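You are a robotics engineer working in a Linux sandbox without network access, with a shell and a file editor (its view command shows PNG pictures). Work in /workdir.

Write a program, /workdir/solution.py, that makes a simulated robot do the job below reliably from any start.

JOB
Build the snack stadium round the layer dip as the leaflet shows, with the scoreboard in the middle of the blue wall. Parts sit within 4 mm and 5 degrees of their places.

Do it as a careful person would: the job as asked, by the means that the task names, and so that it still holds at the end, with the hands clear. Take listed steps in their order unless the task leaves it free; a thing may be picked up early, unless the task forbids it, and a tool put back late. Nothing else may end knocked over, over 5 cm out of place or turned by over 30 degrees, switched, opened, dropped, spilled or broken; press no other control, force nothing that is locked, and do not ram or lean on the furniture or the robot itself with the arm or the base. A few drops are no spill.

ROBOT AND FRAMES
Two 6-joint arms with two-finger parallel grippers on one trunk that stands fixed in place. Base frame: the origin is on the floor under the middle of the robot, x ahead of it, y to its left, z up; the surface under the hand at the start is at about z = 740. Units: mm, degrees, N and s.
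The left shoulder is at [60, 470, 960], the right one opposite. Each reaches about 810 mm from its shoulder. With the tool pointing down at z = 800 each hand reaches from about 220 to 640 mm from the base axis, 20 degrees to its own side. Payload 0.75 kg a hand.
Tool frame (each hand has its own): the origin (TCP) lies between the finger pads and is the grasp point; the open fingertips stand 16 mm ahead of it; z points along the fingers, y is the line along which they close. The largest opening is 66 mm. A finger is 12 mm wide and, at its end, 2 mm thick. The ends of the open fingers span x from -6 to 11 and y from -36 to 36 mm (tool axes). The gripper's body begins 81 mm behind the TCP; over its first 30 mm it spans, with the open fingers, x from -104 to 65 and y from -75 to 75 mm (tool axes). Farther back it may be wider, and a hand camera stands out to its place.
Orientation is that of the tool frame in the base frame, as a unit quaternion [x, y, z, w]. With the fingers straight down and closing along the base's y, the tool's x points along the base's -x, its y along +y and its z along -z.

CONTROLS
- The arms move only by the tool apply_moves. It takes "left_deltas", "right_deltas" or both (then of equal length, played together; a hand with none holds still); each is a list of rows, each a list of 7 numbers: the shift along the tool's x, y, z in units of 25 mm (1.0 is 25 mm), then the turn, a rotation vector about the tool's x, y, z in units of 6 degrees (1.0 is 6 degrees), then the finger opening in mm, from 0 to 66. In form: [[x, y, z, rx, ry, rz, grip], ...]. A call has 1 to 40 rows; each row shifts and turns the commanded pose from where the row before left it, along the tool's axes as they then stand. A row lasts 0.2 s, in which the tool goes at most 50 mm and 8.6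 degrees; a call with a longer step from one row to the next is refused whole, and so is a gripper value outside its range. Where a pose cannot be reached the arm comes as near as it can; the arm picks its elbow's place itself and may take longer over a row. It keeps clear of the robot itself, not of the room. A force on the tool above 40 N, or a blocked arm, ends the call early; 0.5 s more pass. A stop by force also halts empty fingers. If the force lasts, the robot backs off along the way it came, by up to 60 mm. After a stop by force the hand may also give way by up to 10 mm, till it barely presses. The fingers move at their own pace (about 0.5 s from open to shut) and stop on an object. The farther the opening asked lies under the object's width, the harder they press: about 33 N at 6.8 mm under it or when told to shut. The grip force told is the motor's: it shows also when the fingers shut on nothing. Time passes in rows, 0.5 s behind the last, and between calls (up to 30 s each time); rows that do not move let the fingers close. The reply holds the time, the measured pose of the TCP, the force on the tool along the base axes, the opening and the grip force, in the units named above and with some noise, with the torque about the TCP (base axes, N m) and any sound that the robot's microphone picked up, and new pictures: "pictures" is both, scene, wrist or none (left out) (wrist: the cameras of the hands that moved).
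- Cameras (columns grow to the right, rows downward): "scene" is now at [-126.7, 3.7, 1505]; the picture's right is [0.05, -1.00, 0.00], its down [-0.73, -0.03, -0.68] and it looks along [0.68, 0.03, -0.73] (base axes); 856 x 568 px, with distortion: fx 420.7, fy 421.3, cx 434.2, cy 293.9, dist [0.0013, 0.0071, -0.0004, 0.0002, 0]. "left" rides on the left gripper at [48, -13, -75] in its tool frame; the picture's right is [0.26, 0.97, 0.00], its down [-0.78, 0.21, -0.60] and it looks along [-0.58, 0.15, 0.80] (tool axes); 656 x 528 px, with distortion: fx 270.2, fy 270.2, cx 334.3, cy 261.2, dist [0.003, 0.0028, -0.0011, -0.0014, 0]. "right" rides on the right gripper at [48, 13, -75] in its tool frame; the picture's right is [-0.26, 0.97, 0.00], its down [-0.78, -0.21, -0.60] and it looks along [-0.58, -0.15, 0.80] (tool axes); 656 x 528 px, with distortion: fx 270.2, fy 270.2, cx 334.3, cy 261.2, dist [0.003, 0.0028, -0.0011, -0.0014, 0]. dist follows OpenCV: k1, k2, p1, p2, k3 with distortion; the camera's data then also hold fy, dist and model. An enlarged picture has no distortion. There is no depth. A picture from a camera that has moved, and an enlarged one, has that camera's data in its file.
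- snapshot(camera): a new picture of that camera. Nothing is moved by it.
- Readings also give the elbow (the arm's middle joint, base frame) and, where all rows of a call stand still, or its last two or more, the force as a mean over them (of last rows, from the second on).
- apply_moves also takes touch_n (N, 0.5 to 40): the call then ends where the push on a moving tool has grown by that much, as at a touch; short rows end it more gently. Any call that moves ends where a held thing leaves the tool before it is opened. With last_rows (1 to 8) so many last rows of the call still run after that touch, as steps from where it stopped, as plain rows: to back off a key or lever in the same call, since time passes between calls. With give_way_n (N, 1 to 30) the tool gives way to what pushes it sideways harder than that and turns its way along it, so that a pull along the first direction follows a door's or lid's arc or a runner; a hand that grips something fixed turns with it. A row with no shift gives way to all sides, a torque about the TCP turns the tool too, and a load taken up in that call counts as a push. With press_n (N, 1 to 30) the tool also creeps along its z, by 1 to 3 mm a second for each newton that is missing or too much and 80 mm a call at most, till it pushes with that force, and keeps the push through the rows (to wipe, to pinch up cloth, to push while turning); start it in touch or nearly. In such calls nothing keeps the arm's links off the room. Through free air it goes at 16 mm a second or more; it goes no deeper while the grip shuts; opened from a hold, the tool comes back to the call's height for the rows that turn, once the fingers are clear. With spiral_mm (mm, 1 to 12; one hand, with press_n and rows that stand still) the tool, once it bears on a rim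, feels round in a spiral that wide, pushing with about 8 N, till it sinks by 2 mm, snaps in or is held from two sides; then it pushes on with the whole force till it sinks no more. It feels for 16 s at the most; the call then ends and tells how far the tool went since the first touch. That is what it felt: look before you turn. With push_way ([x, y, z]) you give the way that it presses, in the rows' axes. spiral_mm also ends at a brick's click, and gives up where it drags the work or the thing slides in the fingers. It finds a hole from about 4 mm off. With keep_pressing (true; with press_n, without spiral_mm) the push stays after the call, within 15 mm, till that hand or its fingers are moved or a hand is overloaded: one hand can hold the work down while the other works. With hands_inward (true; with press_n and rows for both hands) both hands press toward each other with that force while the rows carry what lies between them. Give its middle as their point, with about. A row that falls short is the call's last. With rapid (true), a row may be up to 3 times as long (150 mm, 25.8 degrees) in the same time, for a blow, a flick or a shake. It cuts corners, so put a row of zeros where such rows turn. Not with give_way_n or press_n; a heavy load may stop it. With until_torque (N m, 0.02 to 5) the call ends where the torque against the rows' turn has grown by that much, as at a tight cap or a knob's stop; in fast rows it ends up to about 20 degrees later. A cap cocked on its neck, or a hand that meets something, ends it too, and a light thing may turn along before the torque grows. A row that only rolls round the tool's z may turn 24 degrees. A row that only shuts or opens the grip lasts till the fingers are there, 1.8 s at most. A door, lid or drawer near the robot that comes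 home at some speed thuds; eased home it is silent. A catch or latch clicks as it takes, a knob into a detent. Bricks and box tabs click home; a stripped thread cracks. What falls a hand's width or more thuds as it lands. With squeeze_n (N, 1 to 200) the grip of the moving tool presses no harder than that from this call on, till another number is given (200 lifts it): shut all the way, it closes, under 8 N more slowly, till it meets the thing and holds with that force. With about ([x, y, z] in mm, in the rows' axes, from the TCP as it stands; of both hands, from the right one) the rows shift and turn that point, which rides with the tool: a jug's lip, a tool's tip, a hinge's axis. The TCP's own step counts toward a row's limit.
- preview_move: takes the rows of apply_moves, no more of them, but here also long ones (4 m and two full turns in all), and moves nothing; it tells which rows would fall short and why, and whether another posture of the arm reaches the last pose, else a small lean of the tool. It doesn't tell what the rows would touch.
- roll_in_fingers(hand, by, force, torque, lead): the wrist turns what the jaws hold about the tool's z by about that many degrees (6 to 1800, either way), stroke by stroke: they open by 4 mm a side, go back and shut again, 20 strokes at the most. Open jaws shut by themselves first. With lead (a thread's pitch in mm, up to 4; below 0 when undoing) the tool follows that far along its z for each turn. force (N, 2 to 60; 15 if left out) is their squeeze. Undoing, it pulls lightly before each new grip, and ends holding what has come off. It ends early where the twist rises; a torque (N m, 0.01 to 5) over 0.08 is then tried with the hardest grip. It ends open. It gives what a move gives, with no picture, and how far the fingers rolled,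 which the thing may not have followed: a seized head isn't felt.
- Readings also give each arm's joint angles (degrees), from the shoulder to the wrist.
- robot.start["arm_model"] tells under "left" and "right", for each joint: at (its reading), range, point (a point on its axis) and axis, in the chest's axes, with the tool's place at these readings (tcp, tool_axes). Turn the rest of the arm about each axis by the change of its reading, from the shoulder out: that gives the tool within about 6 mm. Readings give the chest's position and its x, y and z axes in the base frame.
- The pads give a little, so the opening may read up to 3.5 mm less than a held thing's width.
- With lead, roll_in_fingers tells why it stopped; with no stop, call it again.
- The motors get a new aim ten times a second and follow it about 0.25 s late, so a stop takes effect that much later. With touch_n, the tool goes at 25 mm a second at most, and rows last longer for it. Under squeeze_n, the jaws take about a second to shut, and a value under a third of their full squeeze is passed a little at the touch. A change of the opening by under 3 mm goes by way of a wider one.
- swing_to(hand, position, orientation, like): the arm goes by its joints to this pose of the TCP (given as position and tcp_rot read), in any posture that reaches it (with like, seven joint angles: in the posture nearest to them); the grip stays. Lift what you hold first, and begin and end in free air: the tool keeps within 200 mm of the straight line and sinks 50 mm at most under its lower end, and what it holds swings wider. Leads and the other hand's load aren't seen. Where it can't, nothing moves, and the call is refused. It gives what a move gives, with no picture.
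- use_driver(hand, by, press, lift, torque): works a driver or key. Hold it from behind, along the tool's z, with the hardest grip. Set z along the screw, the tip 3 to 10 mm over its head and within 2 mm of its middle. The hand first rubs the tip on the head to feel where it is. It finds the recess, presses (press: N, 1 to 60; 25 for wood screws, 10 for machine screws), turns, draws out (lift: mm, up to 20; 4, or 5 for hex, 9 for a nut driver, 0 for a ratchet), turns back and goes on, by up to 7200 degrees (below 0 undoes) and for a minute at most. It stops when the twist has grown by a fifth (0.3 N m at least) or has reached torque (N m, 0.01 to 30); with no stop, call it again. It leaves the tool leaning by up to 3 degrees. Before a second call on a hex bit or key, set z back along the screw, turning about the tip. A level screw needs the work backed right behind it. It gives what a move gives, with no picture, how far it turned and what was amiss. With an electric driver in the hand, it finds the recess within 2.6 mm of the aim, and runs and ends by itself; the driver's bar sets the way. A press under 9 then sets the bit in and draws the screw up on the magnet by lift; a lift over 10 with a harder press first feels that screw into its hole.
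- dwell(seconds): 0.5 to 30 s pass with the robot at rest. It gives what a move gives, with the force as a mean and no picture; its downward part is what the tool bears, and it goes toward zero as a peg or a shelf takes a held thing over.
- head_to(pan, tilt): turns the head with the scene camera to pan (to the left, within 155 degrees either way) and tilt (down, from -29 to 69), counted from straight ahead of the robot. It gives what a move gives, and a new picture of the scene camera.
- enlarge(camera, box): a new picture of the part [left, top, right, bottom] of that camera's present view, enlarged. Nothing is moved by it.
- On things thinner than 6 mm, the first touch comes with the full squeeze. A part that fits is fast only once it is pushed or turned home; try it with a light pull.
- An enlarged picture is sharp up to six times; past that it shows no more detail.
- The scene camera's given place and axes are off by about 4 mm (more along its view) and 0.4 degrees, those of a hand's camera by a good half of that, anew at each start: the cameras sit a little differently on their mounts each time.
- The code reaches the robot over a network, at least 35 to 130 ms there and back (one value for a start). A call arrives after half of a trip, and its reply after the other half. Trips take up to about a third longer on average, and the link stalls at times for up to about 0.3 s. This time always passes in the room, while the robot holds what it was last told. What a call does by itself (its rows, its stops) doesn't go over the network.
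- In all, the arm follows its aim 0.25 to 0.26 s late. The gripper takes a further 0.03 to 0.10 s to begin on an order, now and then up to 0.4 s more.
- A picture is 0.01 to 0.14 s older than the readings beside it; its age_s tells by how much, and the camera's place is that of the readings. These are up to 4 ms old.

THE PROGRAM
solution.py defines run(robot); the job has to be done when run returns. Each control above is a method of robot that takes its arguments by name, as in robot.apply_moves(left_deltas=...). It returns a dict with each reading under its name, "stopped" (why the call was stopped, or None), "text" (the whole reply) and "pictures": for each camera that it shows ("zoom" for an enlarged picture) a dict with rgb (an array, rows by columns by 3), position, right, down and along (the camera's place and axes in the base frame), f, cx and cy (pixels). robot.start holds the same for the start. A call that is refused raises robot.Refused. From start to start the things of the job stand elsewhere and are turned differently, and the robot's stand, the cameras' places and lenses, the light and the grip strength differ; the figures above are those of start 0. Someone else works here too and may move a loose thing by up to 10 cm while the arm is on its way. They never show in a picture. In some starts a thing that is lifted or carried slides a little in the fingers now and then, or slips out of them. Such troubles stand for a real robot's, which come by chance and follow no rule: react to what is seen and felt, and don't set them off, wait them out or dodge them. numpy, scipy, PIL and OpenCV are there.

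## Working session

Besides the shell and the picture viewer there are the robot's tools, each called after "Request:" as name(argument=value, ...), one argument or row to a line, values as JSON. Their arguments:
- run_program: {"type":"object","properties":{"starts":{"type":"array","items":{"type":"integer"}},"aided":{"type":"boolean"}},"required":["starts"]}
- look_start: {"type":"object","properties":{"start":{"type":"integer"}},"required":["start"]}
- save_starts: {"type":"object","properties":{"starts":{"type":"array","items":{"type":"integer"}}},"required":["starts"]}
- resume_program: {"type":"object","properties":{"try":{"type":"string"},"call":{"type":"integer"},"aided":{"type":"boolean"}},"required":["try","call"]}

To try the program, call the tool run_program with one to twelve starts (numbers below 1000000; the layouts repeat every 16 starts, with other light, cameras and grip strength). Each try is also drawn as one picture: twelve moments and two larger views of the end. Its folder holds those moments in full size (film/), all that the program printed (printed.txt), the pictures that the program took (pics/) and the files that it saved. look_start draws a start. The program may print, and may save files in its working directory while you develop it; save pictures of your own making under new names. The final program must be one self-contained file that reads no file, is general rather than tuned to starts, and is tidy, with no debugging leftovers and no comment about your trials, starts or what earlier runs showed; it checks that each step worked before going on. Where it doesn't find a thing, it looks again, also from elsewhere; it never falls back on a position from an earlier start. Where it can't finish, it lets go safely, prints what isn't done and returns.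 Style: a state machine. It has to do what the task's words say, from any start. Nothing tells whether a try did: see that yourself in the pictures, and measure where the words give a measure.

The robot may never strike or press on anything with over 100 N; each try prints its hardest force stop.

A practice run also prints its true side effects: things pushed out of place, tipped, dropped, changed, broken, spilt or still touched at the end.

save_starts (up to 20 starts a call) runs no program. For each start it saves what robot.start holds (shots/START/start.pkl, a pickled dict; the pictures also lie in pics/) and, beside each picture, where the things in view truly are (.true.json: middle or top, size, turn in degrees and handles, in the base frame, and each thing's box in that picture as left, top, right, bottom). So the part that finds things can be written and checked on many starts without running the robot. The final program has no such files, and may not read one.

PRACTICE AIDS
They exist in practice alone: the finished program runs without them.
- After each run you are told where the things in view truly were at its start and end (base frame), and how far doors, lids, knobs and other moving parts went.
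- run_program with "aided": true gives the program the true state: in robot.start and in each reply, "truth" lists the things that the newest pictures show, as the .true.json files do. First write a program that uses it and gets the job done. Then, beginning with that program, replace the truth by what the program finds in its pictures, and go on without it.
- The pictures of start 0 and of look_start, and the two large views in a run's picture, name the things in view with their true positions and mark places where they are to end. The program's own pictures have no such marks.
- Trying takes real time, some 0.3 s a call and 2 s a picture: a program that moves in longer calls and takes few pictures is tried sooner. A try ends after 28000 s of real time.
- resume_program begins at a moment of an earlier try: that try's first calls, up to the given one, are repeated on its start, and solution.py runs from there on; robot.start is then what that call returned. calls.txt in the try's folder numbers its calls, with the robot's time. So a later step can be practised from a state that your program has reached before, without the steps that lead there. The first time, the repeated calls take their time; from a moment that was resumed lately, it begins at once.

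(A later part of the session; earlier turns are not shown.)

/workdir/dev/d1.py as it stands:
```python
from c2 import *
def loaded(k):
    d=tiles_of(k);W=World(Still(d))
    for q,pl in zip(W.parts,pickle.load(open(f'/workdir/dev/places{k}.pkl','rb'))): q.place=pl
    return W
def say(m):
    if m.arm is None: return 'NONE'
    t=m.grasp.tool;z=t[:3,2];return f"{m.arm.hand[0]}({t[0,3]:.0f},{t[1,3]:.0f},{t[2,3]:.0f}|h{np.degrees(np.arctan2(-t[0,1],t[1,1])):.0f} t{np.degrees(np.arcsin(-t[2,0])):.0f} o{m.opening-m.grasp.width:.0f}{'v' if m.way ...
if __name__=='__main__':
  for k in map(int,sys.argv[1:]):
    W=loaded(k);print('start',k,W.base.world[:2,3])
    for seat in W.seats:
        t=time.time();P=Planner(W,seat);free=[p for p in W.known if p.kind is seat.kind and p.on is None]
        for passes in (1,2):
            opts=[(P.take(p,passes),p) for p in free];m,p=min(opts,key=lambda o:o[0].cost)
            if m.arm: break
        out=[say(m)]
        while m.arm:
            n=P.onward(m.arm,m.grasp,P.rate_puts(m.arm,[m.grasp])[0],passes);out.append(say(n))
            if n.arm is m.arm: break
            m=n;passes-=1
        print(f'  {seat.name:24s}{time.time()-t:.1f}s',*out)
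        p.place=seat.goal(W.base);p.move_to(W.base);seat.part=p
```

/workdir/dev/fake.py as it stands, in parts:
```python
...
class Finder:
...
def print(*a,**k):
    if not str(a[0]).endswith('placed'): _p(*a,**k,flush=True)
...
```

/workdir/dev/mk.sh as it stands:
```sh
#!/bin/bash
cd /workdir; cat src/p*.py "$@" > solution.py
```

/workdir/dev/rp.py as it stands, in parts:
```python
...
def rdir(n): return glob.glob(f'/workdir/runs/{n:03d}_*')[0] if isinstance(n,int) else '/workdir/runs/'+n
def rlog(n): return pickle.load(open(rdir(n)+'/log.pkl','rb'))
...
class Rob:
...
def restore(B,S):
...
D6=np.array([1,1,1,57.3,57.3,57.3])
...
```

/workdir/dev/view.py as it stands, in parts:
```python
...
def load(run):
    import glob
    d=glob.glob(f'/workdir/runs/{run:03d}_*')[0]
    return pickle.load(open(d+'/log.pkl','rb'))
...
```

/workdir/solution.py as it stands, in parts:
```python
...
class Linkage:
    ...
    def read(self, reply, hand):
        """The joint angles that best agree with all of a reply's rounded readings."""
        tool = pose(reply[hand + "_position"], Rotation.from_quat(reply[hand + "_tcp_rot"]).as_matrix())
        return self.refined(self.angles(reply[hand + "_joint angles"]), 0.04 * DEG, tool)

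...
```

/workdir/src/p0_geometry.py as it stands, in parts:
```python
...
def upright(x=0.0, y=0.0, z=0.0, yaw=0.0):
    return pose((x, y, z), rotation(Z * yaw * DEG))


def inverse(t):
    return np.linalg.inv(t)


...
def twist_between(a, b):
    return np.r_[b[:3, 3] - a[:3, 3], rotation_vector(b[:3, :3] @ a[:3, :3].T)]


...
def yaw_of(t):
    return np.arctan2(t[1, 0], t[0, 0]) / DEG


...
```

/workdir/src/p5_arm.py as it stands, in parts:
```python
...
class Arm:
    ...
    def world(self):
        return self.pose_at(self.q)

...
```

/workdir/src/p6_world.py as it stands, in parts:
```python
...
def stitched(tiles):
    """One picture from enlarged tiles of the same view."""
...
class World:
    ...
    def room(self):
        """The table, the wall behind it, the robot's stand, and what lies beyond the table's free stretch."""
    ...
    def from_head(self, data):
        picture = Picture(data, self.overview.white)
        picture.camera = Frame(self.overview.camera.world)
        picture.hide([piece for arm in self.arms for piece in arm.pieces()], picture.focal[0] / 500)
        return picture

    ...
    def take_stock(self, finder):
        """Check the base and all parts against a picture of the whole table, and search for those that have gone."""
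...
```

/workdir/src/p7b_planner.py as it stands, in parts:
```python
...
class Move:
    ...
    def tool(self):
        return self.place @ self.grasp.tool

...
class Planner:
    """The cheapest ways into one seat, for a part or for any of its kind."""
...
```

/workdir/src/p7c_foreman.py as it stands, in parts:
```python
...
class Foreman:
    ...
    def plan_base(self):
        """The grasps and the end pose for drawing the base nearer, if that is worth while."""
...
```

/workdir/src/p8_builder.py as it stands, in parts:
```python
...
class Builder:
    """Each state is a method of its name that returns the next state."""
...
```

```bash
cd /workdir/dev; export OMP_NUM_THREADS=1; cat > t.py <<'E'
from rp import *
n='022_start32';L=rlog(n)
B=Builder(Rob(L['start']));restore(B,L['states'][179]);W=B.world
fs=[f'{rdir(n)}/pics/{k}_zoom.json' for k in range(262,268)]
W.table_view=W.from_head(stitched([dict(json.load(open(f)),rgb=np.array(Image.open(f[:-4]+'png').convert('RGB'))) for f in fs]))
before={p:p.world.copy() for p in W.known};t=time.time()
W.take_stock(Finder(W.table_view));print(time.time()-t)
for p in W.parts:
    if p.place is None: print(p.name,'lost');continue
    d=twist_between(before[p],p.world)*D6
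    if np.abs(d).max()>1: print(p.name,p.world[:2,3],d)
E
python3 t.py; (python3 fk.py 15 > o1 2>&1 & python3 fk.py 0 > o2 2>&1; wait); tail -n 8 o1 o2 | cut -c1-200
```

```text
3.6017181873321533
dip dish [ 325.94 -406.07] [-13.96 -62.88   0.04  -0.03   0.03  -1.16]
==> o1 <==
   898 red wall[554. 473.]->red wall [1s] l(0,0,58|h180 t10 o16z)1.0  [0s] l(0,0,58|h180 t10 o16v)0.0  
   940 white wall[548. 366.]->left white wall [17s] l(0,0,58|h180 t10 o16v)1.2  [0s] l(0,0,58|h180 t10 o16v)0.0  
   975 white wall[550. 401.]->right white wall [8s] l(-40,0,50|h180 t-10 o16v)14.7  [0s] r(60,0,58|h180 t30 o16z)14.3  [0s] r(60,0,58|h180 t30 o16v)2.5  
  1037 scoreboard[310. 250.]->scoreboard [1s] r(-42,0,47|h-0 t50 o16v)8.5  [0s] r(-42,0,47|h-0 t50 o16z)3.4  
  1073 pennant[604. 232.]->left pennant [3s] l(0,0,55|h-0 t60 o16z)7.1  [0s] l(0,0,55|h-0 t60 o16v)6.2  
  1109 pennant[555. 235.]->right pennant [1s] l(0,0,86|h-0 t-0 o16v)15.6  [0s] r(0,0,46|h-0 t80 o16z)15.6  [0s] r(0,0,46|h-0 t80 o16v)2.8  The stadium is built.

== 15 seats 18 sim 1177 calls 537 pics 504 cpu 89

==> o2 <==
   807 red wall[437. 403.]->red wall [2s] l(0,0,58|h-0 t10 o16z)1.1  [0s] l(0,0,58|h-0 t10 o16v)0.1  
   848 white wall[457. 299.]->left white wall [13s] l(0,0,58|h-0 t10 o16v)1.2  [0s] l(0,0,58|h-0 t10 o16v)0.0  
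   884 white wall[449. 332.]->right white wall [5s] l(40,0,50|h-0 t-40 o16v)12.1  [0s] r(-20,0,58|h-0 t20 o16z)11.4  [0s] r(-20,0,58|h-0 t20 o16v)0.3  
   943 scoreboard[565. 600.]->scoreboard [1s] l(42,0,47|h180 t60 o16v)7.1  [0s] l(42,0,47|h180 t60 o16v)4.4  
   988 pennant[535. 180.]->left pennant [4s] l(0,0,55|h-0 t30 o16v)0.3  [0s] l(0,0,55|h-0 t30 o16z)0.1  
  1018 pennant[484. 178.]->right pennant [2s] l(0,0,86|h180 t20 o16v)14.6  [0s] r(0,0,46|h-0 t80 o16z)14.5  [0s] r(0,0,46|h-0 t80 o16v)2.8  The stadium is built.

== 0 seats 18 sim 1088 calls 481 pics 466 cpu 81
```

```bash
cd /workdir/dev; cat var.py; ./mk.sh dev/log.py dev/var.py; wc -l ../solution.py; python3 -c "import ast;ast.parse(open('../solution.py').read())"
```

```text
G.stop=lambda B,name:name in('choose','recover','back_off') and (B.setbacks>=6 or time.time()-G.t0>9000)
3083 ../solution.py
```

Request:
run_program(
  starts=[47,63,30,33,35,36,37,48],
)

```text
start 47: the program ran to its end; ended at 1131 s after 826 calls; force stops 0; side effects: none; picture: runs/025_start47/film.png
truly, at the start (base frame, mm): stadium base middle [530.0, -5.0, 750.0], turned -90.0 degrees; layer dip dish middle [408.0, -326.0, 770.0], turned 81.0 degrees; red snack tray middle [521.0, -333.0, 761.0], turned -91.0 degrees; blue snack tray middle [587.0, -325.0, 761.0], turned -90.0 degrees; white snack tray middle [669.0, -258.0, 761.0], turned -78.0 degrees; black snack tray middle [668.0, -385.0, 761.0], turned -104.0 degrees; red stadium wall middle [558.0, 472.0, 778.0], turned -4.0 degrees; blue stadium wall middle [556.0, 436.0, 778.0], turned -4.0 degrees; white stadium wall middle [554.0, 400.0, 778.0], turned -4.0 degrees; white stadium wall middle [551.0, 365.0, 778.0], turned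 -4.0 degrees; corner post middle [441.0, 536.0, 782.0], turned -134.0 degrees; corner post middle [351.0, 164.0, 782.0], turned 100.0 degrees; corner post middle [358.0, 272.0, 782.0], turned 61.0 degrees; corner post middle [717.0, 132.0, 782.0], turned 84.0 degrees; goal post middle [437.0, 240.0, 808.0], turned -92.0 degrees; orange pennant middle [602.0, 211.0, 792.0], turned -92.0 degrees
truly, at the end (base frame, mm): stadium base middle [503.0, -7.0, 750.0], turned -94.0 degrees; layer dip dish middle [503.0, -6.0, 779.0], turned -94.0 degrees; red snack tray middle [418.0, -2.0, 770.0], turned -93.0 degrees; blue snack tray middle [587.0, -11.0, 770.0], turned -93.0 degrees; white snack tray middle [512.0, 119.0, 770.0], turned -3.0 degrees; black snack tray middle [496.0, -133.0, 770.0], turned 176.0 degrees; red stadium wall middle [558.0, 472.0, 778.0], turned -4.0 degrees; blue stadium wall middle [556.0, 436.0, 778.0], turned -4.0 degrees; white stadium wall middle [554.0, 400.0, 778.0], turned -4.0 degrees; white stadium wall middle [551.0, 365.0, 778.0], turned -4.0 degrees; corner post middle [394.0, 163.0, 791.0], turned 176.0 degrees; corner post middle [373.0, -162.0, 791.0], turned 86.0 degrees; corner post middle [613.0, -177.0, 791.0], turned -94.0 degrees; corner post middle [633.0, 148.0, 791.0], turned 86.0 degrees; goal post middle [508.0, 83.0, 812.0], turned -94.0 degrees; orange pennant middle [560.0, 212.0, 792.0], turned -92.0 degrees
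[341 L59] LIFT: the right arm stopped: stopped in row 8 (right hand): the held thing left the tool; the commanded pose is now the measured one
[792 L153] CHOOSE: no blue wall can be brought to its place
[802 L153] CHOOSE: no blue wall can be brought to its place
[808 L153] CHOOSE: no blue wall can be brought to its place
[814 L153] CHOOSE: no blue wall can be brought to its place
[820 L153] CHOOSE: no blue wall can be brought to its place
[826 L153] CHOOSE: no blue wall can be brought to its place
seats 11 calls 826 real 2670

start 63: the program ran to its end; ended at 1282 s after 938 calls; force stops 0; side effects: none; picture: runs/025_start63/film.png
truly, at the start (base frame, mm): stadium base middle [530.0, -5.0, 750.0], turned -90.0 degrees; layer dip dish middle [409.0, -326.0, 770.0], turned 82.0 degrees; red snack tray middle [521.0, -332.0, 761.0], turned -91.0 degrees; blue snack tray middle [587.0, -325.0, 761.0], turned -90.0 degrees; white snack tray middle [669.0, -258.0, 761.0], turned -78.0 degrees; black snack tray middle [669.0, -385.0, 761.0], turned -104.0 degrees; red stadium wall middle [558.0, 473.0, 778.0], turned -4.0 degrees; blue stadium wall middle [556.0, 437.0, 778.0], turned -4.0 degrees; white stadium wall middle [554.0, 401.0, 778.0], turned -4.0 degrees; white stadium wall middle [551.0, 365.0, 778.0], turned -4.0 degrees; corner post middle [441.0, 536.0, 782.0], turned -134.0 degrees; corner post middle [351.0, 165.0, 782.0], turned 100.0 degrees; corner post middle [358.0, 272.0, 782.0], turned 61.0 degrees; corner post middle [717.0, 132.0, 782.0], turned 84.0 degrees; goal post middle [437.0, 240.0, 808.0], turned -92.0 degrees; orange pennant middle [602.0, 212.0, 792.0], turned -92.0 degrees
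truly, at the end (base frame, mm): stadium base middle [508.0, -3.0, 750.0], turned -93.0 degrees; layer dip dish middle [508.0, -3.0, 779.0], turned -93.0 degrees; red snack tray middle [424.0, 1.0, 770.0], turned -93.0 degrees; blue snack tray middle [593.0, -7.0, 770.0], turned -93.0 degrees; white snack tray middle [515.0, 122.0, 770.0], turned -3.0 degrees; black snack tray middle [502.0, -130.0, 770.0], turned 178.0 degrees; red stadium wall middle [558.0, 473.0, 778.0], turned -4.0 degrees; blue stadium wall middle [556.0, 437.0, 778.0], turned -4.0 degrees; white stadium wall middle [554.0, 401.0, 778.0], turned -4.0 degrees; white stadium wall middle [551.0, 365.0, 778.0], turned -4.0 degrees; corner post middle [396.0, 165.0, 791.0], turned 178.0 degrees; corner post middle [620.0, -172.0, 791.0], turned -3.0 degrees; corner post middle [381.0, -160.0, 791.0], turned -3.0 degrees; corner post middle [635.0, 153.0, 791.0], turned 87.0 degrees; goal post middle [512.0, 87.0, 812.0], turned -94.0 degrees; orange pennant middle [576.0, 212.0, 792.0], turned -92.0 degrees
[248 L36] CARRY: the left arm stopped: stopped in row 9 (left hand): the held thing left the tool; the commanded pose is now the measured one
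[309 L47] GRASP: the blue tray does not show where it should be
[904 L166] CHOOSE: no blue wall can be brought to its place
[914 L166] CHOOSE: no blue wall can be brought to its place
[920 L166] CHOOSE: no blue wall can be brought to its place
[926 L166] CHOOSE: no blue wall can be brought to its place
[932 L166] CHOOSE: no blue wall can be brought to its place
[938 L166] CHOOSE: no blue wall can be brought to its place
seats 11 calls 938 real 2927

start 30: the program ran to its end; ended at 1365 s after 1008 calls; force stops 0; side effects: none; picture: runs/025_start30/film.png
truly, at the start (base frame, mm): stadium base middle [426.0, -12.0, 750.0], turned -91.0 degrees; layer dip dish middle [312.0, -339.0, 770.0], turned -83.0 degrees; red snack tray middle [422.0, -344.0, 761.0], turned -90.0 degrees; blue snack tray middle [487.0, -325.0, 761.0], turned -90.0 degrees; white snack tray middle [556.0, -283.0, 761.0], turned -96.0 degrees; black snack tray middle [566.0, -422.0, 761.0], turned -91.0 degrees; red stadium wall middle [497.0, 436.0, 778.0], turned -13.0 degrees; blue stadium wall middle [488.0, 401.0, 778.0], turned -13.0 degrees; white stadium wall middle [480.0, 366.0, 778.0], turned -13.0 degrees; white stadium wall middle [472.0, 331.0, 778.0], turned -13.0 degrees; corner post middle [337.0, 543.0, 782.0], turned 57.0 degrees; corner post middle [299.0, 305.0, 782.0], turned 80.0 degrees; corner post middle [607.0, 98.0, 782.0], turned 131.0 degrees; corner post middle [302.0, 450.0, 782.0], turned -61.0 degrees; goal post middle [293.0, 237.0, 808.0], turned -87.0 degrees; orange pennant middle [460.0, 222.0, 792.0], turned -87.0 degrees
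truly, at the end (base frame, mm): stadium base middle [426.0, -12.0, 750.0], turned -91.0 degrees; layer dip dish middle [426.0, -13.0, 779.0], turned 89.0 degrees; red snack tray middle [342.0, -11.0, 770.0], turned 89.0 degrees; blue snack tray middle [511.0, -14.0, 770.0], turned -91.0 degrees; white snack tray middle [429.0, 114.0, 770.0], turned -1.0 degrees; black snack tray middle [423.0, -139.0, 770.0], turned 179.0 degrees; red stadium wall middle [307.0, -11.0, 793.0], turned -91.0 degrees; blue stadium wall middle [545.0, -15.0, 793.0], turned 89.0 degrees; white stadium wall middle [423.0, -176.0, 793.0], turned -1.0 degrees; white stadium wall middle [428.0, 150.0, 793.0], turned -1.0 degrees; corner post middle [303.0, -174.0, 791.0], turned -1.0 degrees; corner post middle [549.0, 149.0, 791.0], turned -91.0 degrees; corner post middle [543.0, -178.0, 791.0], turned 179.0 degrees; corner post middle [309.0, 152.0, 791.0], turned -1.0 degrees; goal post middle [428.0, 77.0, 812.0], turned -91.0 degrees; orange pennant middle [548.0, 126.0, 854.0], turned -92.0 degrees
[1008 L217] The stadium is built.
seats 18 calls 1008 real 3247

start 33: the program ran to its end; ended at 1656 s after 1185 calls; force stops 0; side effects: none; picture: runs/025_start33/film.png
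truly, at the start (base frame, mm): stadium base middle [480.0, 45.0, 750.0], turned -90.0 degrees; layer dip dish middle [337.0, -281.0, 770.0], turned -84.0 degrees; red snack tray middle [446.0, -263.0, 761.0], turned -90.0 degrees; blue snack tray middle [530.0, -280.0, 761.0], turned -88.0 degrees; white snack tray middle [613.0, -233.0, 761.0], turned -93.0 degrees; black snack tray middle [610.0, -357.0, 761.0], turned -95.0 degrees; red stadium wall middle [458.0, 535.0, 778.0], turned -10.0 degrees; blue stadium wall middle [452.0, 499.0, 778.0], turned -10.0 degrees; white stadium wall middle [445.0, 464.0, 778.0], turned -10.0 degrees; white stadium wall middle [439.0, 429.0, 778.0], turned -10.0 degrees; corner post middle [640.0, 429.0, 782.0], turned -179.0 degrees; corner post middle [445.0, 347.0, 782.0], turned -82.0 degrees; corner post middle [661.0, 142.0, 782.0], turned 45.0 degrees; corner post middle [733.0, 180.0, 782.0], turned 33.0 degrees; goal post middle [378.0, 279.0, 808.0], turned -90.0 degrees; orange pennant middle [545.0, 257.0, 792.0], turned -90.0 degrees
truly, at the end (base frame, mm): stadium base middle [449.0, 51.0, 750.0], turned -89.0 degrees; layer dip dish middle [449.0, 52.0, 779.0], turned 91.0 degrees; red snack tray middle [364.0, 48.0, 770.0], turned 91.0 degrees; blue snack tray middle [534.0, 53.0, 770.0], turned -89.0 degrees; white snack tray middle [448.0, 177.0, 770.0], turned 1.0 degrees; black snack tray middle [451.0, -77.0, 770.0], turned -179.0 degrees; red stadium wall middle [328.0, 48.0, 793.0], turned -89.0 degrees; blue stadium wall middle [569.0, 53.0, 793.0], turned 91.0 degrees; white stadium wall middle [445.0, 213.0, 793.0], turned 1.0 degrees; white stadium wall middle [450.0, -113.0, 793.0], turned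 1.0 degrees; corner post middle [326.0, 211.0, 791.0], turned 1.0 degrees; corner post middle [332.0, -115.0, 791.0], turned 91.0 degrees; corner post middle [572.0, -111.0, 791.0], turned 91.0 degrees; corner post middle [566.0, 216.0, 791.0], turned -89.0 degrees; goal post middle [448.0, 140.0, 812.0], turned -90.0 degrees; orange pennant middle [571.0, -88.0, 854.0], turned 92.0 degrees
[220 L38] GRASP: the red tray does not show where it should be
[1185 L230] The stadium is built.
seats 18 calls 1185 real 3520

start 35: the program ran to its end; ended at 1931 s after 1443 calls; force stops 0; side effects: none; picture: runs/025_start35/film.png
truly, at the start (base frame, mm): stadium base middle [480.0, -22.0, 750.0], turned -91.0 degrees; layer dip dish middle [341.0, -371.0, 770.0], turned -82.0 degrees; red snack tray middle [458.0, -330.0, 761.0], turned -97.0 degrees; blue snack tray middle [535.0, -371.0, 761.0], turned -89.0 degrees; white snack tray middle [616.0, -275.0, 761.0], turned -90.0 degrees; black snack tray middle [603.0, -406.0, 761.0], turned -91.0 degrees; red stadium wall middle [499.0, 468.0, 778.0], turned -3.0 degrees; blue stadium wall middle [497.0, 432.0, 778.0], turned -3.0 degrees; white stadium wall middle [495.0, 396.0, 778.0], turned -3.0 degrees; white stadium wall middle [493.0, 360.0, 778.0], turned -3.0 degrees; corner post middle [292.0, 87.0, 782.0], turned -38.0 degrees; corner post middle [315.0, 246.0, 782.0], turned -7.0 degrees; corner post middle [695.0, 210.0, 782.0], turned -41.0 degrees; corner post middle [341.0, 517.0, 782.0], turned 139.0 degrees; goal post middle [396.0, 226.0, 808.0], turned -88.0 degrees; orange pennant middle [563.0, 210.0, 792.0], turned -88.0 degrees
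truly, at the end (base frame, mm): stadium base middle [447.0, -37.0, 750.0], turned -94.0 degrees; layer dip dish middle [446.0, -38.0, 779.0], turned -94.0 degrees; red snack tray middle [364.0, -30.0, 770.0], turned -94.0 degrees; blue snack tray middle [531.0, -43.0, 770.0], turned 85.0 degrees; white snack tray middle [457.0, 88.0, 770.0], turned -4.0 degrees; black snack tray middle [439.0, -163.0, 770.0], turned -4.0 degrees; red stadium wall middle [327.0, -29.0, 793.0], turned -94.0 degrees; blue stadium wall middle [567.0, -47.0, 793.0], turned 86.0 degrees; white stadium wall middle [434.0, -200.0, 793.0], turned -4.0 degrees; white stadium wall middle [458.0, 124.0, 793.0], turned -4.0 degrees; corner post middle [579.0, 116.0, 791.0], turned 175.0 degrees; corner post middle [315.0, -192.0, 791.0], turned 176.0 degrees; corner post middle [554.0, -209.0, 791.0], turned -4.0 degrees; corner post middle [339.0, 134.0, 791.0], turned -94.0 degrees; goal post middle [454.0, 52.0, 812.0], turned -94.0 degrees; orange pennant middle [555.0, -186.0, 854.0], turned 86.0 degrees
[1262 L245] CARRY: the base does not show where it should be
[1282 L247] CARRY: the base does not show where it should be
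[1302 L249] CARRY: the base does not show where it should be
[1443 L271] The stadium is built.
seats 18 calls 1443 real 3929

start 36: the program ran to its end; ended at 1869 s after 1399 calls; force stops 0; side effects: none; picture: runs/025_start36/film.png
truly, at the start (base frame, mm): stadium base middle [480.0, -160.0, 750.0], turned -89.0 degrees; layer dip dish middle [352.0, -537.0, 770.0], turned -104.0 degrees; red snack tray middle [458.0, -475.0, 761.0], turned -90.0 degrees; blue snack tray middle [531.0, -540.0, 761.0], turned 99.0 degrees; white snack tray middle [612.0, -417.0, 761.0], turned -92.0 degrees; black snack tray middle [617.0, -574.0, 761.0], turned -89.0 degrees; red stadium wall middle [475.0, 309.0, 778.0], turned 5.0 degrees; blue stadium wall middle [479.0, 273.0, 778.0], turned 5.0 degrees; white stadium wall middle [482.0, 237.0, 778.0], turned 5.0 degrees; white stadium wall middle [485.0, 202.0, 778.0], turned 5.0 degrees; corner post middle [336.0, 181.0, 782.0], turned -64.0 degrees; corner post middle [289.0, 11.0, 782.0], turned -33.0 degrees; corner post middle [540.0, 428.0, 782.0], turned 122.0 degrees; corner post middle [715.0, 139.0, 782.0], turned -52.0 degrees; goal post middle [320.0, 88.0, 808.0], turned -91.0 degrees; orange pennant middle [485.0, 63.0, 792.0], turned -91.0 degrees
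truly, at the end (base frame, mm): stadium base middle [446.0, -168.0, 750.0], turned -94.0 degrees; layer dip dish middle [445.0, -168.0, 779.0], turned -94.0 degrees; red snack tray middle [363.0, -162.0, 770.0], turned 86.0 degrees; blue snack tray middle [530.0, -172.0, 770.0], turned 86.0 degrees; white snack tray middle [455.0, -40.0, 770.0], turned 176.0 degrees; black snack tray middle [438.0, -294.0, 770.0], turned -4.0 degrees; red stadium wall middle [326.0, -160.0, 793.0], turned -94.0 degrees; blue stadium wall middle [565.0, -176.0, 793.0], turned 86.0 degrees; white stadium wall middle [434.0, -331.0, 793.0], turned -4.0 degrees; white stadium wall middle [455.0, -5.0, 793.0], turned -4.0 degrees; corner post middle [576.0, -13.0, 791.0], turned -4.0 degrees; corner post middle [555.0, -338.0, 791.0], turned 86.0 degrees; corner post middle [315.0, -322.0, 791.0], turned 176.0 degrees; corner post middle [337.0, 3.0, 791.0], turned 175.0 degrees; goal post middle [452.0, -78.0, 812.0], turned -94.0 degrees; orange pennant middle [574.0, -35.0, 854.0], turned -93.0 degrees
[1399 L265] The stadium is built.
seats 18 calls 1399 real 3841

start 37: the program ran to its end; ended at 1552 s after 1205 calls; force stops 0; side effects: none; picture: runs/025_start37/film.png
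truly, at the start (base frame, mm): stadium base middle [480.0, -55.0, 750.0], turned -90.0 degrees; layer dip dish middle [357.0, -399.0, 770.0], turned -75.0 degrees; red snack tray middle [458.0, -375.0, 761.0], turned -90.0 degrees; blue snack tray middle [525.0, -398.0, 761.0], turned -89.0 degrees; white snack tray middle [604.0, -325.0, 761.0], turned -87.0 degrees; black snack tray middle [616.0, -454.0, 761.0], turned -100.0 degrees; red stadium wall middle [443.0, 391.0, 778.0], turned -8.0 degrees; blue stadium wall middle [438.0, 356.0, 778.0], turned -8.0 degrees; white stadium wall middle [433.0, 320.0, 778.0], turned -8.0 degrees; white stadium wall middle [428.0, 284.0, 778.0], turned -8.0 degrees; corner post middle [397.0, 460.0, 782.0], turned -115.0 degrees; corner post middle [561.0, 503.0, 782.0], turned -91.0 degrees; corner post middle [301.0, 36.0, 782.0], turned -65.0 degrees; corner post middle [622.0, 190.0, 782.0], turned 39.0 degrees; goal post middle [320.0, 177.0, 808.0], turned -86.0 degrees; orange pennant middle [487.0, 166.0, 792.0], turned -86.0 degrees
truly, at the end (base frame, mm): stadium base middle [445.0, -58.0, 750.0], turned -91.0 degrees; layer dip dish middle [444.0, -59.0, 779.0], turned -91.0 degrees; red snack tray middle [360.0, -57.0, 770.0], turned -91.0 degrees; blue snack tray middle [528.0, -59.0, 770.0], turned -91.0 degrees; white snack tray middle [447.0, 70.0, 770.0], turned 179.0 degrees; black snack tray middle [442.0, -184.0, 770.0], turned 0.0 degrees; red stadium wall middle [324.0, -56.0, 793.0], turned -91.0 degrees; blue stadium wall middle [564.0, -60.0, 793.0], turned 89.0 degrees; white stadium wall middle [442.0, -221.0, 793.0], turned -1.0 degrees; white stadium wall middle [445.0, 104.0, 793.0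], turned -1.0 degrees; corner post middle [566.0, 103.0, 791.0], turned 89.0 degrees; corner post middle [322.0, -220.0, 791.0], turned 89.0 degrees; corner post middle [327.0, 106.0, 791.0], turned 178.0 degrees; corner post middle [562.0, -223.0, 791.0], turned -1.0 degrees; goal post middle [446.0, 32.0, 812.0], turned -90.0 degrees; orange pennant middle [563.0, -200.0, 854.0], turned 90.0 degrees
[1036 L217] CARRY: the base does not show where it should be
[1061 L220] ALIGN: the base does not show where it should be
[1205 L244] The stadium is built.
seats 18 calls 1205 real 3452

start 48: the program ran to its end; ended at 1727 s after 1237 calls; force stops 0; side effects: none; picture: runs/025_start48/film.png
truly, at the start (base frame, mm): stadium base middle [480.0, -55.0, 750.0], turned -90.0 degrees; layer dip dish middle [341.0, -340.0, 770.0], turned -92.0 degrees; red snack tray middle [465.0, -425.0, 761.0], turned -87.0 degrees; blue snack tray middle [537.0, -375.0, 761.0], turned -90.0 degrees; white snack tray middle [621.0, -324.0, 761.0], turned -99.0 degrees; black snack tray middle [613.0, -458.0, 761.0], turned -72.0 degrees; red stadium wall middle [437.0, 408.0, 778.0], turned 10.0 degrees; blue stadium wall middle [443.0, 373.0, 778.0], turned 10.0 degrees; white stadium wall middle [449.0, 337.0, 778.0], turned 10.0 degrees; white stadium wall middle [455.0, 302.0, 778.0], turned 10.0 degrees; corner post middle [298.0, -31.0, 782.0], turned 171.0 degrees; corner post middle [767.0, 245.0, 782.0], turned 46.0 degrees; corner post middle [697.0, 204.0, 782.0], turned 99.0 degrees; corner post middle [316.0, 243.0, 782.0], turned 163.0 degrees; goal post middle [320.0, 177.0, 808.0], turned -88.0 degrees; orange pennant middle [487.0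, 162.0, 792.0], turned -87.0 degrees
truly, at the end (base frame, mm): stadium base middle [445.0, -60.0, 750.0], turned -91.0 degrees; layer dip dish middle [445.0, -61.0, 779.0], turned 89.0 degrees; red snack tray middle [360.0, -59.0, 770.0], turned 89.0 degrees; blue snack tray middle [528.0, -61.0, 770.0], turned 89.0 degrees; white snack tray middle [447.0, 68.0, 770.0], turned 179.0 degrees; black snack tray middle [444.0, -186.0, 770.0], turned 0.0 degrees; red stadium wall middle [324.0, -58.0, 793.0], turned -91.0 degrees; blue stadium wall middle [565.0, -60.0, 793.0], turned 89.0 degrees; white stadium wall middle [443.0, -222.0, 793.0], turned -1.0 degrees; white stadium wall middle [446.0, 103.0, 793.0], turned 0.0 degrees; corner post middle [323.0, -221.0, 791.0], turned -90.0 degrees; corner post middle [563.0, -224.0, 791.0], turned -90.0 degrees; corner post middle [327.0, 104.0, 791.0], turned 89.0 degrees; corner post middle [567.0, 102.0, 791.0], turned -1.0 degrees; goal post middle [446.0, 31.0, 812.0], turned -91.0 degrees; orange pennant middle [564.0, -201.0, 854.0], turned 90.0 degrees
[1237 L248] The stadium is built.
seats 18 calls 1237 real 3607
```

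```bash
cd /workdir; grep -n "ERRAND\|>>>" runs/025_start47/log.txt | cut -c1-160 | head -60; awk '/ERRAND base/{f=1} f' runs/025_start47/log.txt | cut -c1-200 | head -16;  awk '/ERRAND base/{f=1} f' runs/025_start63/log.txt | cut -c1-200 | head -16
```

```text
24:ERRAND corner post[351. 167.]->aside cpu11 l(0,0,36|h180 t-0 o16v)0.0
50:ERRAND base[530.  -3.]->drag cpu0 l(60,-125,31|h180 t-40 o16v)0.7
64:ERRAND corner post[359. 275.]->aside cpu3 l(0,0,46|h-90 t-0 o16v)0.0
89:ERRAND corner post[326. 199.]->aside cpu3 l(0,0,46|h-0 t-0 o16v)0.0
114:ERRAND holder[537. 239.]->drag cpu1 l(-125,0,25|h-0 t40 o16v)1.3
129:ERRAND corner post[718. 135.]->aside cpu2 l(0,0,74|h-90 t60 o16v)4.3
157:ERRAND scoreboard[726. 279.]->aside cpu2 l(26,8,49|h-120 t35 o16z)14.5 pinch
181:ERRAND dip dish[ 409. -324.]->dip dish cpu1 r(72,0,57|h90 t10 o16v)2.5
216:>>> dip dish: placed
218:ERRAND blue tray[ 589. -324.]->blue tray cpu0 r(-60,0,43|h-0 t40 o6v)18.4
257:>>> blue tray: placed
259:ERRAND red tray[ 523. -331.]->red tray cpu1 r(0,0,39|h180 t10 o16z)4.7
270:>>> LIFT: the right arm stopped: stopped in row 8 (right hand): the held thing left the tool; the commanded pose is now the measured one
277:ERRAND red tray[ 529. -331.]->red tray cpu2 r(0,0,39|h-0 t10 o16z)4.7
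312:>>> red tray: placed
314:ERRAND white tray[ 669. -256.]->drag cpu2 r(-25,3,41|h-0 t-0 o14v)8.1 pinch
331:ERRAND white tray[ 587. -284.]->white tray cpu4 r(-15,0,33|h180 t-30 o16v)14.2
381:>>> white tray: placed
383:ERRAND black tray[ 671. -384.]->black tray cpu1 r(-30,0,39|h-0 t30 o16z)3.3
417:>>> black tray: placed
419:ERRAND goal post[396. 243.]->left goal post cpu5 l(0,-25,82|h90 t20 o16z)3.6
451:>>> left goal post: placed
453:ERRAND goal post[492. 240.]->right goal post cpu2 l(0,-25,82|h-90 t-0 o16v)15.9
506:>>> right goal post: placed
508:ERRAND corner post[398. 649.]->far left corner post cpu1 l(0,0,74|h-90 t30 o16z)6.1
547:>>> far left corner post: placed
549:ERRAND corner post[325.  74.]->far right corner post cpu1 r(0,0,46|h90 t20 o16z)0.2
587:>>> far right corner post: placed
589:ERRAND corner post[325. 124.]->near right corner post cpu3 r(0,0,46|h-0 t30 o16z)0.2
624:>>> near right corner post: placed
626:ERRAND corner post[441. 539.]->near left corner post cpu1 l(0,0,46|h-90 t20 o16z)0.2
660:>>> near left corner post: placed
662:>>> CHOOSE: no blue wall can be brought to its place
669:>>> CHOOSE: no blue wall can be brought to its place
674:>>> CHOOSE: no blue wall can be brought to its place
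679:>>> CHOOSE: no blue wall can be brought to its place
684:>>> CHOOSE: no blue wall can be brought to its place
689:>>> CHOOSE: no blue wall can be brought to its place
ERRAND base[530.  -3.]->drag cpu0 l(60,-125,31|h180 t-40 o16v)0.7
  APPROACH call 72 t168 real 518
      l n41 miss [ 1.5 -0.3  1.  -0.1 -0.4 -0.1] F [1.0, -2.0, 4.4] 
    L9 x1 0.1s base 0.99x260/0.99x260 [ 0.1 -0.1  0.1 -0.   0.   0. ] | l[0.5 1.  0.5]w49.7c[-0. -0.  0.] 
  GRASP call 78 t180 real 551
      l n9 miss [ 0.7  0.2  0.5 -0.1 -0.1  0.1] F [-10.6, 12.9, 4.7] 
    L10 x1 0.1s base 0.99x207/1.00x260 [ 0.   0.1 -0.1  0.  -0.  -0. ] | l[-0.2  0.6  0.3]w49.7c[ 0.  -0.1  0. ] 
      l n5 miss [ 1.1  0.8  0.  -0.  -0.2  0.1] F [-11.3, 11.9, 5.4] 
  DRAG call 83 t187 real 575
      l n13 miss [11.3  5.7 -0.1 -0.  -0.3  1. ] F [14.2, -14.3, -9.6] 
      l n9 miss [-0.6 -0.4  1.1 -0.2  0.1  0.1] F [3.1, -3.6, -7.1] 
      l n28 miss [-0.1  0.5 -0.1 -0.1  0.2  0.2] F [9.9, 4.2, 4.3] 
    L11 x1 0.1s base 0.99x260 [ 0.3 -0.2  0.   0.   0.  -0.1] 
  CHOOSE call 89 t201 real 623
ERRAND corner post[359. 275.]->aside cpu3 l(0,0,46|h-90 t-0 o16v)0.0
  APPROACH call 95 t201 real 658
ERRAND base[531.  -5.]->drag cpu0 l(60,-125,31|h180 t-40 o16v)0.7
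  APPROACH call 73 t167 real 522
      l n15 miss [ 0.7  0.4  1.1  0.1 -0.4 -0.2] F [-1.1, 1.5, 3.9] 
    L9 x1 0.1s base 0.99x260/0.99x260 [ 0.1  0.1  0.  -0.  -0.1  0. ] | l[0.1 0.1 0.2]w50.2c[ 0.  -0.1  0. ] 
  GRASP call 78 t173 real 549
      l n9 miss [ 1.3 -0.3 -0.  -0.1 -0.3  0.2] F [-9.0, 10.9, 4.4] 
    L10 x1 0.1s base 0.98x203/1.00x260 [-0.2 -0.1  0.  -0.   0.  -0. ] | l[ 0.  -0.2  0.3]w50.2c[ 0.  -0.1  0. ] 
      l n3 miss [-0.1 -0.4 -0.5 -0.2 -0.  -0.1] F [6.9, -9.9, -7.1] 
      l n5 miss [ 0.5 -0.3  1.1 -0.3 -0.2 -0. ] F [-10.6, 13.7, 4.8] 
  DRAG call 84 t181 real 575
      l n13 miss [14.4  6.5 -0.1 -0.2 -0.2  1.3] F [14.7, -12.7, -9.1] 
      l n9 miss [-0.5  0.6 -3.   0.2  0.  -0. ] F [-0.5, -0.4, -8.0] 
      l n28 miss [-2.5 -0.1  0.2 -0.   0.4  0.4] F [7.7, 4.2, 2.5] 
    L11 x1 0.1s base 0.99x260 [ 1.  -0.5  0.   0.   0.  -0.1] 
  CHOOSE call 90 t195 real 621
ERRAND corner post[327. 198.]->aside cpu3 l(0,0,36|h-90 t-0 o16v)0.0
```

View /workdir/runs/025_start47/film.png

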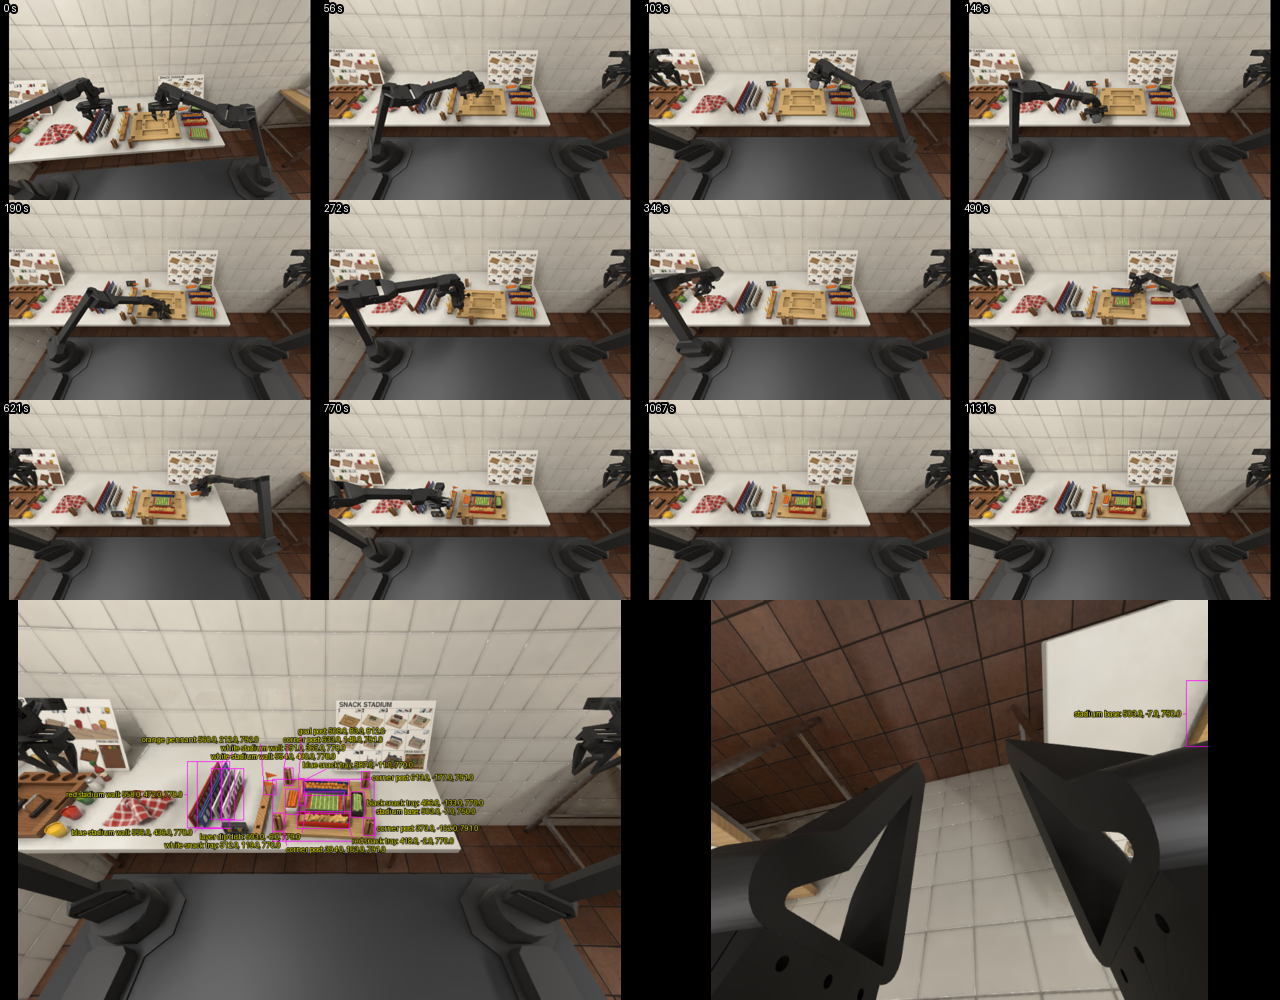

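```bash
cd /workdir/dev; export OMP_NUM_THREADS=1; grep -h "blue wall\|base" o1 | cut -c1-200; cat > t.py <<'E'
from rp import *
n='025_start47';L=rlog(n);ks=list(L['states']);print(ks)
B=Builder(Rob(L['start']));restore(B,L['states'][ks[1]]);W=B.world;F=B.foreman
b=W.base.world;print(b[:2,3],yaw_of(b));g,end=F.plan_base();print('plan',end[:2,3],yaw_of(end),g[0].tool[:3,3])
def costs(place):
    out=[]
    for seat in [s for s in W.seats if s.place[1,3]>0]:
        built=[(o.kind.shape.solid,place@o.place) for o in W.seats[:W.seats.index(seat)]]
        moved=replace(seat,place=inverse(W.base.world)@place@seat.place)
        out.append(Planner(W,moved,W.room()+built+[(W.base.shape.solid,place)]).least_cost)
    return np.round(out,1).tolist()
print([s.name for s in W.seats if s.place[1,3]>0])
for dx,dy,dyaw in[(-27,-2,-4),(-33,0,-4),(-39,0,-4),(-45,0,-4),(-27,0,0),(-33,0,0),(-39,0,0),(-45,0,0),(-39,0,4),(-45,0,4),(-39,0,-8),(-39,20,0),(-39,-20,0),(-39,20,-4),(-39,20,4),(-39,-20,-4)]:
    print(dx,dy,dyaw,costs(upright(b[0,3]+dx,b[1,3]+dy,TABLE,yaw_of(b)+dyaw)))
E
python3 t.py
```

```text
   103 base[524.  -5.]->drag[-39.  -9.  -4.] [0s] l(60,-125,31|h180 t-40 o16v)0.6  
   838 blue wall[552. 438.]->blue wall [0s] l(0,0,50|h180 t-10 o10z)22.2  [0s] r(100,0,58|h180 t30 o16z)21.1  [0s] r(100,0,58|h180 t30 o16v)8.2  
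[37, 72, 89, 122, 157, 174, 210, 244, 284, 328, 352, 391, 410, 469, 507, 547, 612, 659, 707, 750, 792, 802, 808, 814, 820, 826]
[529.54  -2.86] -89.94093686705921
plan [490.97 -12.07] -94.1632884290247 [  60. -125.   31.]
['blue tray', 'far left corner post', 'far right corner post', 'blue wall', 'scoreboard', 'left pennant', 'right pennant']
-27 -2 -4 [14.7, 0.2, 0.1, inf, inf, inf, 0.7]
-33 0 -4 [14.0, 0.2, 0.1, 21.2, 14.3, 8.9, 0.6]
-39 0 -4 [11.8, 0.2, 0.1, 19.4, 8.9, 3.7, 0.5]
-45 0 -4 [10.2, 0.2, 0.1, 13.5, 6.4, 2.3, 0.3]
-27 0 0 [inf, 0.2, 0.2, inf, inf, 1.5, 2.2]
-33 0 0 [19.7, 0.2, 0.2, inf, inf, 1.2, 1.5]
-39 0 0 [15.8, 0.2, 0.2, inf, inf, 1.0, 1.2]
-45 0 0 [14.5, 0.1, 0.1, inf, inf, 0.7, 0.9]
-39 0 4 [11.6, 0.1, 0.2, 15.9, 7.6, 0.4, 9.6]
-45 0 4 [10.2, 0.1, 0.2, 12.9, 6.0, 0.3, 3.8]
-39 0 -8 [9.4, 0.2, 0.1, 10.2, 4.1, inf, 0.2]
-39 20 0 [13.0, 0.1, 0.2, inf, inf, 0.7, 1.5]
-39 -20 0 [14.0, 0.2, 0.1, inf, inf, 1.2, 0.9]
-39 20 -4 [14.7, 0.2, 0.2, inf, inf, 2.3, 0.6]
-39 20 4 [9.7, 0.1, 0.2, 12.1, 5.2, 0.2, 16.9]
-39 -20 -4 [9.7, 0.2, 0.1, 12.8, 5.9, 8.2, 0.3]
```

```bash
cd /workdir; for s in 35 37; do grep -n -B7 -A1 ">>> .*base does not" runs/025_start$s/log.txt | cut -c1-260 | head -42; done; grep -h -A2 "DRAG call" runs/025*/log.txt | grep miss | awk 'NR%2==1' | cut -c1-100
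```

```text
1065-  ROUTE call 1254 t1703 real 3589
1066-   route l(0,0,55|h-0 t40 o16z)0.6 [574.2 119.4 808. ]
1067-  CARRY call 1254 t1703 real 3589
1068-      l n13 miss [ 1.1  0.7  1.2  0.1 -0.4  0.4] F [-9.7, 4.2, -1.2] 
1069-    L244 x1 0.1s pennant 0.96x59/0.96x108 [ 0.1  0.1  0.1 -0.1  0.5  0.4] | base 0.62x76/0.57x0 [ 0.9  0.6  0.   0.   0.  -0. ] | corner po 0.85x24/0.92x237 [ 0.8 -1.1  0.2  0.7  0.3  0.7] | l[ 1.1  1.  -0.6]w3.6c[ 0.2 -0.1  0.1] ERR[-1.5  4.5 88.8  0.8  
1070-      l n8 miss [ 1.1 -0.2  0.1 -0.  -0.3  0.2] F [3.2, -0.5, 4.5] 
1071-    L245 x3 0.6s pennant 0.95x63/0.96x111/0.95x63 [0. 0. 0. 0. 0. 0.] | base 0.37x54/0.00x0/0.46x54 [0. 0. 0. 0. 0. 0.] | corner po 0.91x136/0.92x247/0.89x140 [0. 0. 0. 0. 0. 0.] | l[0. 0. 0.]w3.6c[ 0.1 -0.   0.1]c[ 0.1 -0.   0. ] ERR[ 0.9  1.9 37.4  0.3 
1072:>>> CARRY: the base does not show where it should be
1073-  RECOVER call 1262 t1710 real 3601
--
1079-  ROUTE call 1274 t1719 real 3621
1080-   route l(0,0,55|h-0 t40 o16z)6.5 [571.8 118.  808. ]
1081-  CARRY call 1274 t1719 real 3621
1082-      l n22 miss [-0.2 -0.2 -2.7  0.2  0.3 -0. ] F [-22.4, 8.8, -3.0] 
1083-    L246 x1 0.2s pennant 0.95x59/0.96x109 [ 0.2 -0.8  0.3 -0.8  0.4 -1.2] | base 0.62x83/0.99x0 [1.6 1.  0.  0.  0.  0.1] | corner po 0.94x30/0.92x248 [0.3 0.  0.2 0.2 0.1 0. ] | l[ 0.9  1.  -0.3]w3.6c[ 0.2 -0.1  0.1] ERR[ 0.9 -0.4 85.  -0.1  0.3  1.4] 
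1084-      l n8 miss [-0.2 -0.4  0.7  0.1 -0.3  0.2] F [0.3, 0.2, 4.4] 
1085-    L247 x3 0.6s pennant 0.93x63/0.95x111/0.95x63 [0. 0. 0. 0. 0. 0.] | base 0.39x39/0.00x0/0.39x39 [0. 0. 0. 0. 0. 0.] | corner po 0.92x143/0.91x246/0.87x147 [0. 0. 0. 0. 0. 0.] | l[0. 0. 0.]w3.6c[ 0.1 -0.   0.1]c[ 0.1 -0.   0. ] ERR[ 1.   0.8 37.7  0.3 
1086:>>> CARRY: the base does not show where it should be
1087-  RECOVER call 1282 t1729 real 3637
--
1093-  ROUTE call 1294 t1739 real 3658
1094-   route l(0,0,55|h-0 t40 o16z)12.5 [571.5 117.7 808. ]
1095-  CARRY call 1294 t1739 real 3658
1096-      l n26 miss [-1.6 -0.5 -2.6  0.3  0.4 -0.2] F [-22.4, 9.8, -3.4] 
1097-    L248 x3 0.6s pennant 0.95x59/0.96x110 [ 0.2 -0.8 -0.7 -0.6  1.2 -1. ] | base 0.57x80/0.98x0 [ 1.5  1.1  0.   0.   0.  -0. ] | corner po 0.95x34/0.90x251 [-0.2  0.   0.1  0.2  0.1  0.1] | l[0.8 1.2 0. ]w3.6c[ 0.2 -0.1  0.1] ERR[ 0.8 -2.  86.  -0.2  1.2
1098-      l n9 miss [-1.  -0.8  0.3 -0.1 -0.1  0. ] F [3.3, -0.8, 4.9] 
1099-    L249 x3 0.7s pennant 0.93x63/0.96x112/0.95x63 [0. 0. 0. 0. 0. 0.] | base 0.40x52/0.00x0/0.51x52 [0. 0. 0. 0. 0. 0.] | corner po 0.89x140/0.91x247/0.87x143 [0. 0. 0. 0. 0. 0.] | l[0. 0. 0.]w3.6c[ 0.1 -0.1  0.1]c[ 0.1 -0.   0. ] ERR[ 1.7 -0.1 37.5  0.1 
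1100:>>> CARRY: the base does not show where it should be
1101-  RECOVER call 1302 t1751 real 3677
884-  ROUTE call 1028 t1344 real 3129
885-   route l(0,0,55|h-0 t40 o16z)0.2 [567.4 105.1 808. ]
886-  CARRY call 1028 t1344 real 3129
887-      l n12 miss [ 1.4 -0.1  1.3 -0.2 -0.5  0.4] F [-14.4, 7.6, 0.2] 
888-    L216 x1 0.2s pennant 0.95x64/0.95x117 [ 0.3 -0.2 -0.4 -0.   0.2 -0. ] | base 0.85x34/1.00x8 [-0.1  0.4  0.   0.   0.  -0.2] | corner po 0.88x14/0.82x260 [-0.3 -0.1 -0.1 -0.   0.2 -0.4] | l[-0.8  0.2 -0.1]w3.6c[ 0. -0.  0.] ERR[-0.6  1.5 89.4  0.7 -0.  
889-      l n8 miss [ 0.3 -0.3  0.4  0.1 -0.1 -0.2] F [2.1, -0.8, 4.2] 
890-    L217 x3 0.9s pennant 0.88x58/0.96x107/0.92x58 [0. 0. 0. 0. 0. 0.] | base 0.38x34/0.99x17/0.31x32 [0. 0. 0. 0. 0. 0.] | corner po 0.89x122/0.82x260/0.88x124 [0. 0. 0. 0. 0. 0.] | l[0. 0. 0.]w3.6c[ 0. -0.  0.]c[ 0. -0.  0.] ERR[-0.3  0.9 37.3  0.1  0.1 -
891:>>> CARRY: the base does not show where it should be
892-  RECOVER call 1036 t1351 real 3144
--
902-    L218 x1 0.2s pennant 0.94x67/0.95x116 [ 1.5  0.   2.1 -1.1 -0.  -1. ] | base 0.87x32/1.00x8 [-0.1  0.2  0.   0.   0.  -0.1] | corner po 0.98x5/0.81x260 [-0.1 -0.1 -0.1  0.   0.   0.2] | l[-0.7 -0.5 -0.9]w3.6c[ 0. -0.  0.] ERR[ 1.4  1.1 84.9  0.3 -0.3  
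903-      l n9 miss [-1.1  0.6  1.4 -0.1 -0.1  0. ] F [1.1, 0.3, 3.8] 
904-    L219 x1 0.2s pennant 0.90x62/0.96x108/0.94x62 [ 0.1  0.1  2.   0.2 -0.1  0.1] | base 0.49x29/0.99x16/0.39x27 [ 0.6  0.1  0.   0.   0.  -0.1] | corner po 0.89x104/0.80x260/0.87x107 [-0.1 -0.4 -0.1  0.2  0.  -0. ] | l[0.5 1.3 1.4]w3.6c[ 0.  -0.   0.1]c[ 
905-  ALIGN call 1056 t1370 real 3186
906-      l n4 miss [ 0.4  0.6 -1.2  0.2  0.2  0.1] F [4.8, -1.1, 2.6] h12.3 a1.34
907-      l n0 S e.21 R-.02 p-.07 t.10 h11.3 a0.43
908-    L220 x3 1.1s pennant 0.94x62/0.96x113/0.94x62 [0. 0. 0. 0. 0. 0.] | base 0.29x52/0.99x16/0.42x50 [0. 0. 0. 0. 0. 0.] | corner po 0.88x116/0.80x260/0.88x117 [0. 0. 0. 0. 0. 0.] | l[0. 0. 0.]w3.6c[ 0.1 -0.   0. ]c[ 0. -0.  0.] ERR[ 0.6  2.6 31.5  0.9 -0.
909:>>> ALIGN: the base does not show where it should be
910-  RECOVER call 1061 t1374 real 3196
      l n13 miss [ 9.4  5.1  0.1 -0.1 -0.1  1.1] F [11.2, -13.9, -7.0] 
      r n13 miss [ 4.5 -2.4 -0.   0.3 -0.3 -0.3] F [9.5, 12.9, -8.6] 
      r n13 miss [ 5.1  1.5  0.4  0.7 -0.6  0.1] F [7.9, 7.5, -7.2] 
      l n13 miss [1.2 1.2 0.7 0.5 0.1 0.2] F [12.1, -14.2, -7.3] 
      r n13 miss [ 5.4 -3.8 -0.1 -0.2 -0.3 -0.5] F [12.2, 14.6, -8.8] 
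      l n13 miss [11.3  5.7 -0.1 -0.  -0.3  1. ] F [14.2, -14.3, -9.6] 
      l n13 miss [ 0.6 -0.1 -0.2  0.1  0.1  0.1] F [6.2, -5.8, -9.8] 
      r n24 miss [ 1.   2.6  1.3 -0.  -0.4  0. ] F [15.5, 4.6, -5.0] 
      r n13 miss [ 8.1 -3.2  0.1  0.2 -0.7 -0.6] F [12.1, 14.0, -7.6] 
      l n13 miss [14.4  6.5 -0.1 -0.2 -0.2  1.3] F [14.7, -12.7, -9.1] 
      l n8 miss [ 0.2  0.3 -0.1 -0.1  0.   0.1] F [6.5, -6.3, -2.9] 
      r n24 miss [ 2.6  3.   3.3  0.1 -0.4  0.2] F [15.3, 4.3, -5.5] 
```

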